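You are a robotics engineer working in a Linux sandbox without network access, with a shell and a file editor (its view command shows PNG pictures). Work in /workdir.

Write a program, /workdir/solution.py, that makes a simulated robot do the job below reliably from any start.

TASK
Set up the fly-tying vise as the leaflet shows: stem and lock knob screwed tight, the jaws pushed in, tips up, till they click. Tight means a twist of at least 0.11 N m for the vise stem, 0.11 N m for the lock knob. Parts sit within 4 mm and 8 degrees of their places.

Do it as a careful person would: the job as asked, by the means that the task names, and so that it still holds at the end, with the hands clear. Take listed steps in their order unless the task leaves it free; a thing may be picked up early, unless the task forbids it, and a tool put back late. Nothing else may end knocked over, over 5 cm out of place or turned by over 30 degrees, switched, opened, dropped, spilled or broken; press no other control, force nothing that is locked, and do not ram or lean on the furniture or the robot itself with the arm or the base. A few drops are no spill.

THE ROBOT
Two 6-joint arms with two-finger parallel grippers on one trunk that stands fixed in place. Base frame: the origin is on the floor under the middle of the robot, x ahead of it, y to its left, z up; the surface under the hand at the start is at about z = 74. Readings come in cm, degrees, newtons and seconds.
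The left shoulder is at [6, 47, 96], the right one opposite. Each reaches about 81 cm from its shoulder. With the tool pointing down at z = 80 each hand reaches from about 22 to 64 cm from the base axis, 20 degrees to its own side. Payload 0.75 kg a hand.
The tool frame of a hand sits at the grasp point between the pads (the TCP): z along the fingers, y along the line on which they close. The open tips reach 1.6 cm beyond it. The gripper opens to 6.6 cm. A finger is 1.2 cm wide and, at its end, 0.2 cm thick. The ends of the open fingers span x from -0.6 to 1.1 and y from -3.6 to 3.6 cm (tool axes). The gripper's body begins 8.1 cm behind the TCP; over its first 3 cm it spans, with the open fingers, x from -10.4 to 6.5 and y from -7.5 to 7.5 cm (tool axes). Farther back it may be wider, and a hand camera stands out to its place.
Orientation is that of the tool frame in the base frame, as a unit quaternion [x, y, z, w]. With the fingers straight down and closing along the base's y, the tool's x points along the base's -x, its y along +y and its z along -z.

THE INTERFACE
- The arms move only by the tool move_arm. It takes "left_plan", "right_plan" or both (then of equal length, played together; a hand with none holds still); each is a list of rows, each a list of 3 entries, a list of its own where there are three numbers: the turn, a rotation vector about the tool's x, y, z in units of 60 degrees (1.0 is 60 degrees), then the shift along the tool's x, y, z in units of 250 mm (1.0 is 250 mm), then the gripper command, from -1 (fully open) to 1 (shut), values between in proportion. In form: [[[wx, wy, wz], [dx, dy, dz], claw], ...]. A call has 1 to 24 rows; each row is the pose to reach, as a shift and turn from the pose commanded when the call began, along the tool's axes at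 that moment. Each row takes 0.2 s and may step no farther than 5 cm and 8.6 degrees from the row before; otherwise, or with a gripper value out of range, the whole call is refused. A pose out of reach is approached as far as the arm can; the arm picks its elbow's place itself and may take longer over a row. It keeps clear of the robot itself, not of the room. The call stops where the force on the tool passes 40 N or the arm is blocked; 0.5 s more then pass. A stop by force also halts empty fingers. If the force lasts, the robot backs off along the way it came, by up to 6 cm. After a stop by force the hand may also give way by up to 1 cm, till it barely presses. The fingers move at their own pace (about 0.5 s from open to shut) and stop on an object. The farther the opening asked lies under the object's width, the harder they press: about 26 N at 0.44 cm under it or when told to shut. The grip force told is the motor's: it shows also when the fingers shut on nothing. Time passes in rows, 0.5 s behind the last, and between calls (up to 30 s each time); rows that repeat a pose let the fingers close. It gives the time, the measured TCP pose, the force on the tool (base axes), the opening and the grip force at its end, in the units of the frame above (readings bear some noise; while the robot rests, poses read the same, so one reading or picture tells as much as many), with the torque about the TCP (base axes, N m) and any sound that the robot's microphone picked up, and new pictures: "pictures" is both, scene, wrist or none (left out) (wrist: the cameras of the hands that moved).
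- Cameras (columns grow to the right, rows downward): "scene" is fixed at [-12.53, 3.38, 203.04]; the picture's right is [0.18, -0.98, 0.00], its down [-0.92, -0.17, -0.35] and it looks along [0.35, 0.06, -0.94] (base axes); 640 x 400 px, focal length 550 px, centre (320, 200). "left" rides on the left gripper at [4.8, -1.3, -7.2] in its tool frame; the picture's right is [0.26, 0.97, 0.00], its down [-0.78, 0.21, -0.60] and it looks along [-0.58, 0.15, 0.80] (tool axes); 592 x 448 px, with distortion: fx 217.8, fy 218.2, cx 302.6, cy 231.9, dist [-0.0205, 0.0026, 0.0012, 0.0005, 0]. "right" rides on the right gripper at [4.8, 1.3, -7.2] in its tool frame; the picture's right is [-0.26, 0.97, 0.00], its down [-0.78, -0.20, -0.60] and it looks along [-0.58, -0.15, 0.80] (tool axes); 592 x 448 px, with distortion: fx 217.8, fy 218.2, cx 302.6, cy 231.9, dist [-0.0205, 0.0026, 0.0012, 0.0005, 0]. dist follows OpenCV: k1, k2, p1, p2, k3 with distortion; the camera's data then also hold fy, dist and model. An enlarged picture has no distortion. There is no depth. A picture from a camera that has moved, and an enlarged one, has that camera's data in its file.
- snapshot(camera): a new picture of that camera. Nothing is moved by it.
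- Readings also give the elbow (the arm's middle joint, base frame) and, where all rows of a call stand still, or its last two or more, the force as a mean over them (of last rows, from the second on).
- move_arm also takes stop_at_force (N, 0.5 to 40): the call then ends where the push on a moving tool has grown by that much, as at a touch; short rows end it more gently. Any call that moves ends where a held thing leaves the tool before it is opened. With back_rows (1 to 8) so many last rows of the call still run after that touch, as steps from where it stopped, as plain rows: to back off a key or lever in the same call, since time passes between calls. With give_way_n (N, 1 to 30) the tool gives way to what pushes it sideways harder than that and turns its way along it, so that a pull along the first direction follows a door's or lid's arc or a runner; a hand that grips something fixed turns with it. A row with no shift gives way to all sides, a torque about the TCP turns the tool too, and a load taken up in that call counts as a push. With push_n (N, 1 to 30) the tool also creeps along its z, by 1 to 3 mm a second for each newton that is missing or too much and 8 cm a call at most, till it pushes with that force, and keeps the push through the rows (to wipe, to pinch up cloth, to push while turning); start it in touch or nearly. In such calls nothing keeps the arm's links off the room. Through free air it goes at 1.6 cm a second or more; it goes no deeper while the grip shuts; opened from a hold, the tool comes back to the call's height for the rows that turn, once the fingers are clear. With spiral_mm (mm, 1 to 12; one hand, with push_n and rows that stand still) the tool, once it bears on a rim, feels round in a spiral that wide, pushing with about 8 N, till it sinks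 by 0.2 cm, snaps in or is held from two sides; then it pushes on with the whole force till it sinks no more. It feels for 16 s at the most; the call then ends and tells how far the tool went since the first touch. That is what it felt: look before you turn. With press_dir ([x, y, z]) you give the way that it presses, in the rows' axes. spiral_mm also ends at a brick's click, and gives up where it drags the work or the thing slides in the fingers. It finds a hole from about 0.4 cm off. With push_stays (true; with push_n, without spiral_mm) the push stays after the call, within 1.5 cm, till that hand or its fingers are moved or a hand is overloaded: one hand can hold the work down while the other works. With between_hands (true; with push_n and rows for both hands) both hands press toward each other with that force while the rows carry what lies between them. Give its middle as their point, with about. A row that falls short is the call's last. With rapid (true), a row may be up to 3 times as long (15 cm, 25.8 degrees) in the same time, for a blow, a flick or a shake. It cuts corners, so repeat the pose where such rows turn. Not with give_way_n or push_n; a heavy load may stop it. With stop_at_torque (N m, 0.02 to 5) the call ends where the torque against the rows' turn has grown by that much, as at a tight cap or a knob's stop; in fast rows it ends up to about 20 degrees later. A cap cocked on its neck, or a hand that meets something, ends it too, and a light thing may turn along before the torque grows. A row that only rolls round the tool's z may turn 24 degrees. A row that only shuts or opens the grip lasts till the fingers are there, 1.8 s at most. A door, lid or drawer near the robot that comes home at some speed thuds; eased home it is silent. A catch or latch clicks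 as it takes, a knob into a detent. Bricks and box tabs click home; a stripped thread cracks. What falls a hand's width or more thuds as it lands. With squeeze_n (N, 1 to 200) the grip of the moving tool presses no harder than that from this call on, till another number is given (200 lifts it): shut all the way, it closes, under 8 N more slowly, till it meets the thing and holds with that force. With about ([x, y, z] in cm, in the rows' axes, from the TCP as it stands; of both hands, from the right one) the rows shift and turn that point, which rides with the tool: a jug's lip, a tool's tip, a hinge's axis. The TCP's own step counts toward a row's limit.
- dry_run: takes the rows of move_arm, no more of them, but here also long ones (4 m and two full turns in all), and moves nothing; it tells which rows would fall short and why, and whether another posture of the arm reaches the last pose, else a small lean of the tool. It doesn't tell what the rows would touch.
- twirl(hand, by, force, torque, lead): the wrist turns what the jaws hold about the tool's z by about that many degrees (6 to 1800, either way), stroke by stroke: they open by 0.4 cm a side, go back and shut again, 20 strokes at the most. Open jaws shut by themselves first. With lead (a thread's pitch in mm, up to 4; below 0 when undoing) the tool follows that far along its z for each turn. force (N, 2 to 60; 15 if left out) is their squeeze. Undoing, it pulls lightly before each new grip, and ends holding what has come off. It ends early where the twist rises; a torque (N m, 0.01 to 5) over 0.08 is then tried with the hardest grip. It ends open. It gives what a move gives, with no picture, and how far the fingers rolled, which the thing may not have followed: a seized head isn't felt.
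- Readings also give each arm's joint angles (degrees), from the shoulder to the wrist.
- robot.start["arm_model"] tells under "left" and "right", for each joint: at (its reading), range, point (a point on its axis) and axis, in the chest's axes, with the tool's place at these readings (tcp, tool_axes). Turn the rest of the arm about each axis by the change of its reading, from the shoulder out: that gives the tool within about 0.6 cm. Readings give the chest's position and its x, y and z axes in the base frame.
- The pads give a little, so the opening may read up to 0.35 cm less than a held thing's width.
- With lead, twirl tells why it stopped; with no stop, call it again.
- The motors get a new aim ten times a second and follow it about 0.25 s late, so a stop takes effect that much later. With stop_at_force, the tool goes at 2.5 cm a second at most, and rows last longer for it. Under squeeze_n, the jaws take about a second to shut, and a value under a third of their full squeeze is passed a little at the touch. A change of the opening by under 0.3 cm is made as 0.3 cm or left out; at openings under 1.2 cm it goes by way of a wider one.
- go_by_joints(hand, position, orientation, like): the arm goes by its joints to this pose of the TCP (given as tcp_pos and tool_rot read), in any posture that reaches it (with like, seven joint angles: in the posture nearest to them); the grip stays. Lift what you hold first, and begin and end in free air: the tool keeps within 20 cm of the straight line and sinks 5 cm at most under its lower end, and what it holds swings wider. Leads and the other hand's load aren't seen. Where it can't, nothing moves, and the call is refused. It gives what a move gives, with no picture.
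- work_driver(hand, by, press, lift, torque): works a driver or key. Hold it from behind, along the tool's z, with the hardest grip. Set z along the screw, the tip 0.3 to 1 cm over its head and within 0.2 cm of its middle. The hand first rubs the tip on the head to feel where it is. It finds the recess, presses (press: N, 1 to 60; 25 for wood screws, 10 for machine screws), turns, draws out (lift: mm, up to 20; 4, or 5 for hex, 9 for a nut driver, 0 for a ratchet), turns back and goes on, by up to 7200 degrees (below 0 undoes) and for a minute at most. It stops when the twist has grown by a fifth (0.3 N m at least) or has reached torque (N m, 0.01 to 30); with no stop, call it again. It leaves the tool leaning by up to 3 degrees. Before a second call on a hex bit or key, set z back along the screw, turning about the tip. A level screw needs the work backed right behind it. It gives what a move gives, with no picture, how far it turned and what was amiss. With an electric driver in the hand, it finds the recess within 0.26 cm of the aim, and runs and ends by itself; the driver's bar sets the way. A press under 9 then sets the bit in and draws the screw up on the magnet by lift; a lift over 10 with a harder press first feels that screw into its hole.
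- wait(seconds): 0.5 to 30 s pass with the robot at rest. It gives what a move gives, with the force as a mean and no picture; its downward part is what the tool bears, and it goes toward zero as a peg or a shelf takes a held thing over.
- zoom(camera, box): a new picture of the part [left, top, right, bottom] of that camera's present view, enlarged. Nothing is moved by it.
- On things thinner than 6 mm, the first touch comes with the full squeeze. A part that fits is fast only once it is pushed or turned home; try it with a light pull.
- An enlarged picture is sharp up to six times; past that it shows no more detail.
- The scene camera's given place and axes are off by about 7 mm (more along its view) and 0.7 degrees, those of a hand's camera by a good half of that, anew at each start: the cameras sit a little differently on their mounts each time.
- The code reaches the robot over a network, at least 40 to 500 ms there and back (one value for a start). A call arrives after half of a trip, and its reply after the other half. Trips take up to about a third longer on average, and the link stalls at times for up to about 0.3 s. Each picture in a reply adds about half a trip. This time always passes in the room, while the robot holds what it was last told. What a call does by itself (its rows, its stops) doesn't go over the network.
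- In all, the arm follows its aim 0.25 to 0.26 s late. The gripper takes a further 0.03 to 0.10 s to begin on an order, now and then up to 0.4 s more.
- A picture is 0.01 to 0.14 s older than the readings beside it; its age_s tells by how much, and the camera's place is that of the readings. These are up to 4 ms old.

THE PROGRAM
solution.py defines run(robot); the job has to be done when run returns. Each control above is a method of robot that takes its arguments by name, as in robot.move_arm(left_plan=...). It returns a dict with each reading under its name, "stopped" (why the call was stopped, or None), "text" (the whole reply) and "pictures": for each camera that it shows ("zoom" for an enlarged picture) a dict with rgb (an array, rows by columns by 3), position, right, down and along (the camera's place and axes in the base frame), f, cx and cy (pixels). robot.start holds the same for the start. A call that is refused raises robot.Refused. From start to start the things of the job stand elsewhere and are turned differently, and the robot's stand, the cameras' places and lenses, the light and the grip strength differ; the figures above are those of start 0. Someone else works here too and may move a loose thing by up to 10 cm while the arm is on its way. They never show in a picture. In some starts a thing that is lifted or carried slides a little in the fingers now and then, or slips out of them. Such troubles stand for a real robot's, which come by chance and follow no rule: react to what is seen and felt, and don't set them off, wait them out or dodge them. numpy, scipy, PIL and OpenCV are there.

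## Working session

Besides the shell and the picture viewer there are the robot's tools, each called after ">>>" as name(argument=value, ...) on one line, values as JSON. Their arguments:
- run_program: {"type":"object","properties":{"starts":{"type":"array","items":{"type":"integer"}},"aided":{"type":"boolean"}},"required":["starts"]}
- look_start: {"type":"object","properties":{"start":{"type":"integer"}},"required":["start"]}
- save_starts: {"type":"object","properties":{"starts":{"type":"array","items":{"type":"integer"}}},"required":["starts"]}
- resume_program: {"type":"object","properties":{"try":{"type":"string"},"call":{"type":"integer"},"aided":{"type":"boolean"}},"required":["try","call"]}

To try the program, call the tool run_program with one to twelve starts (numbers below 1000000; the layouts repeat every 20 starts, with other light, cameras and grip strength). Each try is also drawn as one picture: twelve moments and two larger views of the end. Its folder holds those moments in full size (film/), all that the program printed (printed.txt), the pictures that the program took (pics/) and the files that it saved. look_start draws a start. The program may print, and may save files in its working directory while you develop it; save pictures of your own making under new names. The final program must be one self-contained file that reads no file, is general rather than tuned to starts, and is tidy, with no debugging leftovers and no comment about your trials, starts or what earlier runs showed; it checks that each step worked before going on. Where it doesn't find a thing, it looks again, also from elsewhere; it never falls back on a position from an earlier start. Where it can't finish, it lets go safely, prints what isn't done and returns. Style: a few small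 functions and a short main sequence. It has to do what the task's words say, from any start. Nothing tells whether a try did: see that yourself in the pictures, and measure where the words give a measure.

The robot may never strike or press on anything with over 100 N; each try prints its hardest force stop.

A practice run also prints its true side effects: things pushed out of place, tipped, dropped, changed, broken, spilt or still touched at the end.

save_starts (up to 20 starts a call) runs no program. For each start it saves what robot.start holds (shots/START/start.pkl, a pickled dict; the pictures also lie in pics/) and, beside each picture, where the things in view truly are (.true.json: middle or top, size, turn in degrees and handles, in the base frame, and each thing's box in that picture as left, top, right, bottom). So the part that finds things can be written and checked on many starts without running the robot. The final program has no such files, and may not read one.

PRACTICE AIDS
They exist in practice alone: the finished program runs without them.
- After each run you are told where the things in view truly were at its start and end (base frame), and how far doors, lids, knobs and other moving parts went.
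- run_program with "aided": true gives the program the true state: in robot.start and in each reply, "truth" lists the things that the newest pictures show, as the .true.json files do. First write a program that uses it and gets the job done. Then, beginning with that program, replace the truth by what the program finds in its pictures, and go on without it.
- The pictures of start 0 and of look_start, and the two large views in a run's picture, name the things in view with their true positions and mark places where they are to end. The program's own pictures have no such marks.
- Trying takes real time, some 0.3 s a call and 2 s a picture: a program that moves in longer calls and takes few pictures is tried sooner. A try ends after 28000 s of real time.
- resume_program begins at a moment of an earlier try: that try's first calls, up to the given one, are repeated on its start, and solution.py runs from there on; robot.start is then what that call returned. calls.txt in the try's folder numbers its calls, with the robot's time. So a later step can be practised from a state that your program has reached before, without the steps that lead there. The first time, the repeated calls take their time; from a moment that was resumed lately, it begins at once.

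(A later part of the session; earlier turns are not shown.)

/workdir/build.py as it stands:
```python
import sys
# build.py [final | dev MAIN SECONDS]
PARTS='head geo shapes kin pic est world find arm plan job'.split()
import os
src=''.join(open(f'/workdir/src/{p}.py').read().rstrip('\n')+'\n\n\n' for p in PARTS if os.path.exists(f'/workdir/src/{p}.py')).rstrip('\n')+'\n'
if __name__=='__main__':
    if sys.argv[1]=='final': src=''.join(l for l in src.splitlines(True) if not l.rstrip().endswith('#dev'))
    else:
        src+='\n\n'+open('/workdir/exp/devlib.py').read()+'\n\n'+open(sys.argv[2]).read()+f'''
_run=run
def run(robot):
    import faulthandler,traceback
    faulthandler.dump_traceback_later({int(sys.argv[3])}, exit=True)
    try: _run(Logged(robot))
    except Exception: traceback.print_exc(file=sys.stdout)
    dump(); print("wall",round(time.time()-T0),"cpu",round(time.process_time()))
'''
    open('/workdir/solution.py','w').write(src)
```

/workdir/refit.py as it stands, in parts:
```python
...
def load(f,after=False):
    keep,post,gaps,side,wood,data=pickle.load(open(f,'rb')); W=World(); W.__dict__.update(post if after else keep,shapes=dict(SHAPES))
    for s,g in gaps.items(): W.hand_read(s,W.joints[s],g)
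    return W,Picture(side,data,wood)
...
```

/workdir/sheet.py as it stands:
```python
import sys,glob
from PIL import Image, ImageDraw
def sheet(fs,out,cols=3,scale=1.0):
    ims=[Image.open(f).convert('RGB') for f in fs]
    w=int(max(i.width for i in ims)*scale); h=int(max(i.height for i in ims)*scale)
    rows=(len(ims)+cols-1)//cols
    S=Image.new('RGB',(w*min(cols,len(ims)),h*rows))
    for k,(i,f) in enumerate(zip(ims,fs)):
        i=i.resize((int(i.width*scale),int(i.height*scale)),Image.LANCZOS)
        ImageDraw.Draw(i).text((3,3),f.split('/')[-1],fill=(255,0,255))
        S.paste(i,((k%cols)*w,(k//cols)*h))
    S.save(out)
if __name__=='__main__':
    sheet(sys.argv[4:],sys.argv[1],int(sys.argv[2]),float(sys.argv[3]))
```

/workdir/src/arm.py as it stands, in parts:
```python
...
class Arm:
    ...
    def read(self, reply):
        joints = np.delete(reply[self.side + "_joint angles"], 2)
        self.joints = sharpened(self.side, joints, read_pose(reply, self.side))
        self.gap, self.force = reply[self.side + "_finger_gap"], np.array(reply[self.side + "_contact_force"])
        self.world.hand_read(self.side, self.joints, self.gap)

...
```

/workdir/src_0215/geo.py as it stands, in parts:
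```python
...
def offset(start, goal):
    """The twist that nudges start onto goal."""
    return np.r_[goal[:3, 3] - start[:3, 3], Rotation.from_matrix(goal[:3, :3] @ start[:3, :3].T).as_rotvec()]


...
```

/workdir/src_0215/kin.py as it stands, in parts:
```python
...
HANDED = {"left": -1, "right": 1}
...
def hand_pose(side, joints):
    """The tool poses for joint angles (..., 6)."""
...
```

View /workdir/runs/033_start11/film.png

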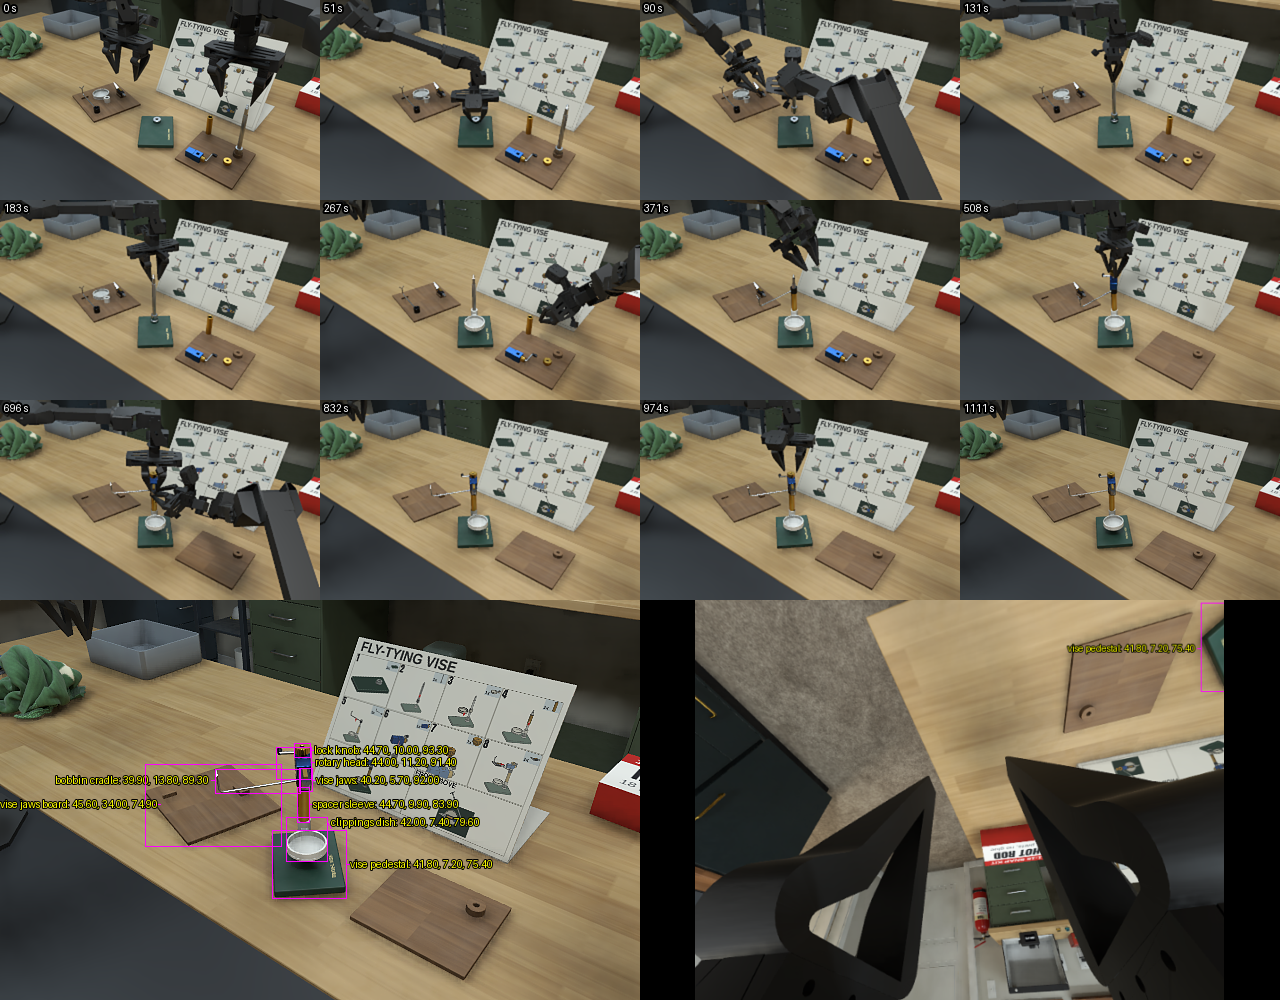

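```bash
cd /workdir && export OMP_NUM_THREADS=1; cat > t_k2.py <<'EOF'
exec(open('/workdir/dev1.py').read())
for f in sys.argv[1:]:
  print(f)
  try: R=pickle.load(open(f,'rb'))
  except Exception as e: print(e); continue
  L=[(norm(offset(hand_pose(side,q),hand_pose(side,aim))[:3]),side,aim-q,F) for side,aim,q,F,T in R]
  for s in HANDED:
    for l in sorted([l for l in L if l[1]==s],key=lambda l:-l[0])[:3]: print(' %.1f'%l[0],*l[1:])
EOF
timeout 100 python3 t_k2.py runs/033_start1[15]/rec.pkl runs/03[012]_start*/rec.pkl; grep -n 'look' runs/033_start11/log.txt | sed -n '/\[4[3-9] \|\[5[0-9] /p' | cut -c1-200 | head -14; grep -B14 'left the tool' runs/033_start15/log.txt | cut -c1-150
```

```text
runs/033_start11/rec.pkl
 7.4 left [-6.16 -1.85 -1.03 -3.42  0.33  0.08] [-13.0, -9.0, -4.1]
 7.3 left [-6.32 -0.86 -0.95 -3.52  0.1   0.08] [-14.0, -8.6, -2.9]
 7.3 left [-6.3  -1.3  -0.33 -3.49  0.04  0.05] [-10.2, -12.9, 1.0]
 5.4 right [ 2.48  1.66  1.11 -4.65  0.25  0.79] [14.4, 11.1, 15.2]
 4.9 right [ 2.36  1.52  1.13 -3.77 -0.08 -0.03] [13.2, 8.0, 14.4]
 4.8 right [ 1.92  2.1   0.81 -3.45  0.06 -0.13] [10.7, 7.9, 18.1]
runs/033_start15/rec.pkl
 3.6 left [ 0.2  -2.45 -1.33 -0.4   0.61  0.46] [2.1, -2.3, -2.1]
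 3.1 left [-0.94 -1.28 -1.97 -0.61 -1.53  0.14] [-13.0, 9.8, -5.1]
 2.8 left [-1.12 -0.78 -2.01 -0.58 -1.65 -0.16] [-12.6, 10.1, -1.5]
 6.0 right [ 4.72  0.21  1.29 -2.36  0.02  0.28] [10.1, -2.1, 11.0]
 5.9 right [ 4.52  0.42  1.28 -2.44  0.1   0.37] [9.6, -3.4, 12.2]
 5.8 right [ 4.57  0.98  0.54 -2.03  0.11  0.06] [5.4, -9.1, 14.7]
runs/030_start1/rec.pkl
 1.3 left [-0.21 -1.59 -0.2   0.18  0.29 -0.12] [2.0, 0.2, -1.2]
 1.3 left [-0.1  -1.59 -0.17  0.17  0.17 -0.07] [1.6, -0.5, -0.9]
 0.7 left [-0.45 -0.33 -0.56 -0.04 -0.02 -0.88] [-1.7, -0.8, 1.1]
 0.5 right [-0.39 -0.92  0.22  0.41  0.45 -0.42] [1.0, 0.8, 1.0]
runs/031_start1/rec.pkl
 6.3 left [ 5.72 -0.07 -2.32  2.75 -2.7   0.25] [-6.0, 31.4, 3.7]
 5.6 left [ 4.98 -0.51 -1.41  2.55 -3.04  0.16] [-3.5, 25.1, 6.7]
 5.1 left [ 4.52 -0.7  -1.32  2.48 -2.84  0.15] [-6.9, 26.0, 1.5]
 8.0 right [ 7.15 -1.32 -1.07  1.2   0.54  0.51] [1.1, -29.0, 2.1]
 7.6 right [ 6.55 -1.5  -1.06  1.31  0.88  0.14] [2.6, -26.3, 0.6]
 7.2 right [ 5.91 -2.2  -0.92  1.21  0.88  0.22] [4.6, -18.3, -4.3]
runs/032_start1/rec.pkl
 4.6 left [-2.06  3.07  1.73 -1.18  0.06  0.32] [-4.0, -3.1, 6.4]
 4.2 left [-0.03  3.67  1.1   0.08 -0.17  0.42] [-1.6, 5.2, 7.0]
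 4.0 left [-1.59  4.1  -0.01 -1.13 -4.07  0.43] [-0.9, -1.9, 1.6]
 0.3 right [-0.33 -0.99  0.39  0.35 -0.5  -0.3 ] [1.3, 0.1, 0.2]
runs/032_start21/rec.pkl
 3.8 left [ 0.01  4.23  0.11 -0.05 -3.19 -0.32] [1.2, -4.3, 5.2]
 3.8 left [ 0.03  4.33 -0.09 -0.18 -3.3  -0.09] [2.2, -5.7, 5.3]
 3.8 left [ 0.09  4.37 -0.2  -0.42 -3.01 -0.2 ] [2.4, -5.8, 5.6]
 0.5 right [-0.77 -1.16  0.26  0.4  -0.22 -0.84] [1.8, 0.0, 0.4]
23:[44 79s] look right stem stem 0.26 0.27 |pedestal 0.22 |stem board 0.04 |head 0.37 |sleeve 0.18 |knob 0.23 moved [-0.12  0.01  0.05 -0.04 -0.21 -0.06]
25:[48 88s] look left stem stem 0.34 0.35 0.34 |pedestal 0.32 0.51 0.40 |stem board 0.20 |jaws board -0.32 |head 0.36 |sleeve -0.01 |knob 0.26 moved [-0.04 -0.24  0.15  0.48 -0.15 -1.26]
26:[49 88s] look right stem stem 0.31 0.33 0.33 |pedestal -0.10 |jaws board 0.29 |jaws 0.47 |dish 0.18 moved [ 0.04 -0.   -0.02  0.2   0.43  0.28]
27:[50 88s] look left stem stem 0.26 0.22 moved [ 0.02 -0.01  0.02 -0.83  0.07 -0.45]
28:[52 93s] look left stem stem 0.27 0.33 0.32 |pedestal 0.50 0.32 moved [-0.11 -0.01  0.03 -0.12  0.29 -0.54]
29:[53 93s] look right stem stem 0.22 0.18 |pedestal 0.01 moved [ 0.04  0.01 -0.02  0.1  -0.18  0.06]
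30:[55 98s] look left stem stem 0.26 0.41 0.41 |pedestal 0.50 0.46 0.45 moved [-0.06 -0.14  0.01 -0.22 -0.16  0.02]
31:[56 98s] look right stem stem 0.25 0.25 |pedestal 0.05 moved [-0.06  0.01  0.04  0.15  0.01  0.16]
[369 563s] turn 1713 twist -0.02 idle 0.03 lag -0.5 gap 2.23 z 94.87
[370 564s] turn 1743 twist 0.01 idle 0.03 lag -0.3 gap 2.23 z 94.85
[371 565s] turn 1773 twist 0.01 idle 0.03 lag -0.6 gap 2.23 z 94.85
[372 566s] turn 1795 twist 0.04 idle 0.03 lag -0.6 gap 2.23 z 94.83
[377 572s] turn 1825 twist 0.00 idle 0.03 lag -0.5 gap 2.23 z 95.06
[378 573s] turn 1855 twist 0.00 idle 0.03 lag -0.5 gap 2.23 z 95.05
[379 574s] turn 1885 twist 0.03 idle 0.03 lag -0.5 gap 2.23 z 95.04
[380 575s] turn 1915 twist 0.00 idle 0.03 lag -0.3 gap 2.23 z 95.03
[381 576s] turn 1945 twist 0.02 idle 0.03 lag -0.7 gap 2.23 z 95.02
[382 577s] turn 1975 twist -0.02 idle 0.03 lag -0.6 gap 2.23 z 95.02
[383 578s] turn 2005 twist 0.02 idle 0.03 lag -0.6 gap 2.23 z 95.02
[384 579s] turn 2035 twist 0.00 idle 0.03 lag -0.3 gap 2.23 z 95.01
[385 580s] turn 2065 twist 0.02 idle 0.03 lag -0.6 gap 2.23 z 95.01
[390 587s] turn 2095 twist 0.04 idle 0.03 lag -0.5 gap 2.23 z 95.45
[391 588s]    ! move_arm stopped in row 2 (left hand): the held thing left the tool; the commanded pose is now the measured one ['stopped in row 2 (le
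[391 588s] TROUBLE the left arm was stopped: stopped in row 2 (left hand): the held thing left the tool; the commanded pose is now the measured one
```

```bash
cd /workdir && export OMP_NUM_THREADS=1; for r in 033_start15 033_start11; do grep 'turn [0-9]' runs/$r/log.txt | awk '{printf "%s:%s ", $4, $NF} END {print ""}'; done; cat > t_k3.py <<'EOF'
exec(open('/workdir/dev1.py').read())
R=pickle.load(open(sys.argv[1],'rb')); last=None
for side,aim,q,F,T in R:
    if side=='left' and abs(hand_pose(side,q)[2,2]+1)<0.02 and last is not None and abs(aim[5]-last[5])>100:
        print('%.0f'%aim[5],aim[:5]-q[:5],hand_pose(side,q)[:3,3],hand_pose(side,aim)[:3,3],F)
    if side=='left': last=aim
EOF
python3 t_k3.py runs/033_start15/rec.pkl
```

```text
174:92.71 444:92.65 714:92.50 984:92.78 1105:93.10 1135:93.09 1165:93.08 1195:93.07 1225:93.07 1254:93.06 1284:93.10 1314:93.10 1344:93.09 1374:93.09 1404:93.05 1434:93.04 1438:93.04 1442:93.04 175:95.12 445:95.13 715:95.04 985:95.20 1255:94.83 1525:94.80 1623:94.89 1653:94.87 1683:94.87 1713:94.87 1743:94.85 1773:94.85 1795:94.83 1825:95.06 1855:95.05 1885:95.04 1915:95.03 1945:95.02 1975:95.02 2005:95.02 2035:95.01 2065:95.01 2095:95.45 30:94.57 60:94.57 90:94.56 120:94.54 128:94.56 136:94.57 144:94.58 152:94.58 
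159:92.65 429:92.83 699:92.88 969:93.03 1067:93.04 1097:93.03 1127:93.02 1157:93.01 1187:93.00 1217:92.96 1239:92.96 1269:93.10 1299:93.09 1329:93.08 1359:93.06 1389:93.03 1419:93.03 1449:93.02 157:94.79 427:94.72 697:94.91 967:95.00 1237:94.78 1507:94.95 1650:95.03 1680:95.02 1710:95.02 1740:95.01 1770:94.99 1800:94.79 1830:94.78 1860:94.78 1890:94.77 1920:94.78 1950:94.77 1980:94.77 2010:94.76 2040:94.77 2070:94.90 2100:94.89 2130:94.89 2160:94.88 2190:94.88 
10 [ 0.69 -1.05  0.06 -0.72 -0.12] [ 31.61  42.49 108.85] [ 31.38  42.46 109.3 ] [2.6, 0.5, 1.3]
-165 [ 0.15 -1.56 -0.8  -0.12  0.75] [44.55  6.98 92.89] [44.53  6.85 94.82] [2.5, -2.7, -0.6]
105 [ 0.09 -1.55 -0.84 -0.17  0.39] [44.4   7.02 92.88] [44.53  6.85 94.82] [1.5, -1.3, -0.2]
-165 [ 0.07 -1.84 -0.73 -0.05  0.29] [44.38  7.05 92.83] [44.5   6.86 95.  ] [-1.7, 2.2, -3.2]
105 [ 0.08 -1.91 -0.95 -0.13  0.67] [44.41  7.   92.65] [44.5   6.86 95.  ] [2.7, -2.0, 0.5]
-165 [ 0.06 -2.13 -1.16 -0.03  0.5 ] [44.28  7.13 92.67] [44.46  6.88 95.34] [-3.0, 3.3, -5.6]
105 [ 0.05 -2.09 -0.56 -0.13  0.16] [44.32  7.03 93.03] [44.46  6.88 95.34] [3.0, -2.4, 0.4]
-165 [ 0.13 -2.09 -0.84 -0.05  0.69] [44.49  7.03 92.96] [44.49  6.88 95.42] [2.2, -1.7, -1.2]
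105 [ 0.12 -1.89 -0.78 -0.22  0.06] [44.31  7.12 93.18] [44.49  6.88 95.42] [0.0, 0.2, -0.8]
-16 [ 0.11 -1.8  -0.71 -0.01  0.24] [44.46  7.04 93.28] [44.53  6.81 95.4 ] [1.5, -2.0, 3.1]
105 [ 0.08 -1.5  -0.92 -0.11  0.53] [44.44  6.95 93.46] [44.53  6.81 95.4 ] [0.7, -0.3, 0.1]
10 [-0.09 -0.22 -1.78 -0.15  0.82] [ 31.48  42.47 108.77] [ 31.67  42.53 109.86] [-0.1, -1.0, -0.8]
-165 [ 0.01 -1.46 -0.37 -0.   -0.13] [44.5   7.   95.35] [44.61  6.88 96.96] [1.7, -2.6, 3.1]
105 [ 0.02 -1.42 -0.46  0.1  -0.14] [44.51  7.05 95.34] [44.61  6.88 96.96] [0.2, -0.7, -0.4]
-165 [-0.01 -1.44 -0.33  0.05 -0.46] [44.42  7.04 95.35] [44.6   6.84 96.92] [-1.2, 1.9, -0.2]
105 [ 0.01 -1.47 -0.29 -0.03 -0.19] [44.49  6.95 95.34] [44.6   6.84 96.92] [-0.5, 0.3, -0.3]
-165 [ 0.   -1.35 -0.56 -0.02 -0.09] [44.45  7.02 95.27] [44.6   6.88 96.88] [1.2, -3.0, 2.6]
105 [ 0.01 -1.33 -0.07  0.01 -0.12] [44.56  6.92 95.55] [44.6   6.88 96.88] [2.8, -1.6, 0.3]
-165 [ 0.02 -1.3   0.02 -0.   -0.35] [44.48  7.02 95.43] [44.55  6.92 96.69] [-0.5, -1.5, 3.1]
105 [ 0.04 -1.32 -0.55  0.02  0.24] [44.52  7.02 95.12] [44.55  6.92 96.69] [0.4, -1.5, 0.6]
-165 [ 0.03 -1.51 -0.55  0.   -0.02] [44.42  7.06 95.05] [44.53  6.91 96.8 ] [-0.9, 0.6, -0.3]
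105 [ 0.01 -1.45 -0.76  0.1   0.01] [44.39  7.11 94.99] [44.53  6.91 96.8 ] [-1.6, 1.8, -0.8]
-165 [ 0.02 -1.72 -0.59 -0.02 -0.3 ] [44.39  7.05 95.02] [44.59  6.84 97.01] [-0.8, 1.5, -0.4]
105 [ 0.02 -1.7  -0.41  0.08 -0.02] [44.54  6.96 95.14] [44.59  6.84 97.01] [2.0, -1.7, -0.2]
105 [ 0.07 -1.62 -0.47 -0.1  -0.1 ] [44.46  7.01 95.28] [44.56  6.86 97.11] [1.1, 0.3, -1.3]
105 [ 0.03 -1.44 -1.13  0.06 -0.01] [44.37  7.14 95.11] [44.58  6.85 97.11] [0.0, 1.4, 0.1]
10 [-0.69  0.34 -0.08  0.62 -0.38] [ 31.48  42.47 108.73] [ 31.73  42.52 108.64] [0.0, -0.6, 0.0]
10 [-0.19 -0.28  0.5   0.32 -0.57] [ 31.74  42.55 108.77] [ 31.73  42.52 108.64] [-0.2, -0.5, 0.6]
```

```bash
cd /workdir && ls runs/033_start11/ | grep '^L0[3-6].*jpg' | tr '\n' ' '; python3 sheet.py s1.jpg 3 0.7 runs/033_start11/L03[45]*.jpg runs/033_start11/L048*.jpg runs/033_start11/L050*.jpg runs/033_start11/L055*.jpg runs/033_start11/L06[0-9]_r*.jpg; ls v/s1*
```

```text
L032_l_pedestal.jpg L035_r_stem.jpg L038_r_stem.jpg L040_r_stem.jpg L044_r_stem.jpg L048_l_stem.jpg L049_r_stem.jpg L050_l_stem.jpg L052_l_stem.jpg L053_r_stem.jpg L055_l_stem.jpg L056_r_stem.jpg L062_r_stem.jpg L066_l_stem.jpg ls: cannot access 'v/s1*': No such file or directory
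```

```bash
cd /workdir && cat sheet.py; ls -t v | head -3; ls s1* ; grep -B1 -A3 'square \[' runs/033_start1[15]/log.txt | cut -c1-260
```

```text
import sys,glob
from PIL import Image, ImageDraw
def sheet(fs,out,cols=3,scale=1.0):
    ims=[Image.open(f).convert('RGB') for f in fs]
    w=int(max(i.width for i in ims)*scale); h=int(max(i.height for i in ims)*scale)
    rows=(len(ims)+cols-1)//cols
    S=Image.new('RGB',(w*min(cols,len(ims)),h*rows))
    for k,(i,f) in enumerate(zip(ims,fs)):
        i=i.resize((int(i.width*scale),int(i.height*scale)),Image.LANCZOS)
        ImageDraw.Draw(i).text((3,3),f.split('/')[-1],fill=(255,0,255))
        S.paste(i,((k%cols)*w,(k//cols)*h))
    S.save(out)
if __name__=='__main__':
    sheet(sys.argv[4:],sys.argv[1],int(sys.argv[2]),float(sys.argv[3]))
a.png
j2.png
j1.png
s1.jpg
runs/033_start11/log.txt-[35 64s] look right stem stem 0.24 0.26 moved [-0.02 -0.1  -0.06  2.36  0.2   1.91]
runs/033_start11/log.txt:[35 64s] square [(0.22, 0), (0.26, 1), (0.57, 31), (0.45, -44), (0.4, -26), (0.27, -2)] {'stem': ([48.0, -19.5, 83.8], -90.0, 0)}
runs/033_start11/log.txt-[35 64s] plan stem right 1.34 [0.   0.15 6.63] tilt 42
runs/033_start11/log.txt-[38 72s] look right stem stem 0.27 0.26 |pedestal 0.37 |stem board 0.14 |jaws board 0.39 |head 0.34 |dish 0.42 |sleeve 0.03 |knob 0.32 moved [-0.05  0.15  0.03 -0.57 -0.24  0.33]
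runs/033_start11/log.txt-[40 74s] look right stem stem 0.31 0.31 |pedestal 0.51 |stem board 0.35 |jaws board 0.13 |head 0.40 |dish 0.39 |sleeve 0.02 |knob 0.15 moved [-0.09  0.05 -0.02  0.3  -0.07  0.51]
--
runs/033_start15/log.txt-[20 38s] look right stem stem 0.22 0.20 moved [-0.1  -0.01 -0.09  0.29  0.04  0.54]
runs/033_start15/log.txt:[20 38s] square [(0.19, -1), (0.23, 0), (0.55, 29), (0.49, 44), (0.42, -21), (0.22, -2)] {'stem': ([43.1, -18.9, 83.8], -92.0, 0)}
runs/033_start15/log.txt-[20 38s] plan stem right 1.17 [-0.04  0.16  6.61] tilt 34
runs/033_start15/log.txt-[23 41s] look right stem stem 0.30 0.26 |pedestal 0.25 |stem board 0.18 |jaws board 0.16 |head 0.39 |jaws 0.67 |cradle 0.29 |sleeve 0.27 moved [-0.11  0.05  0.13 -0.36 -0.5  -0.75]
runs/033_start15/log.txt-[25 44s] look right stem stem 0.27 0.28 |pedestal 0.48 |stem board 0.08 |jaws board 0.16 |head 0.36 |jaws 0.67 |cradle 0.15 |sleeve 0.12 moved [-0.2  -0.    0.06 -0.17 -0.13 -0.34]
```

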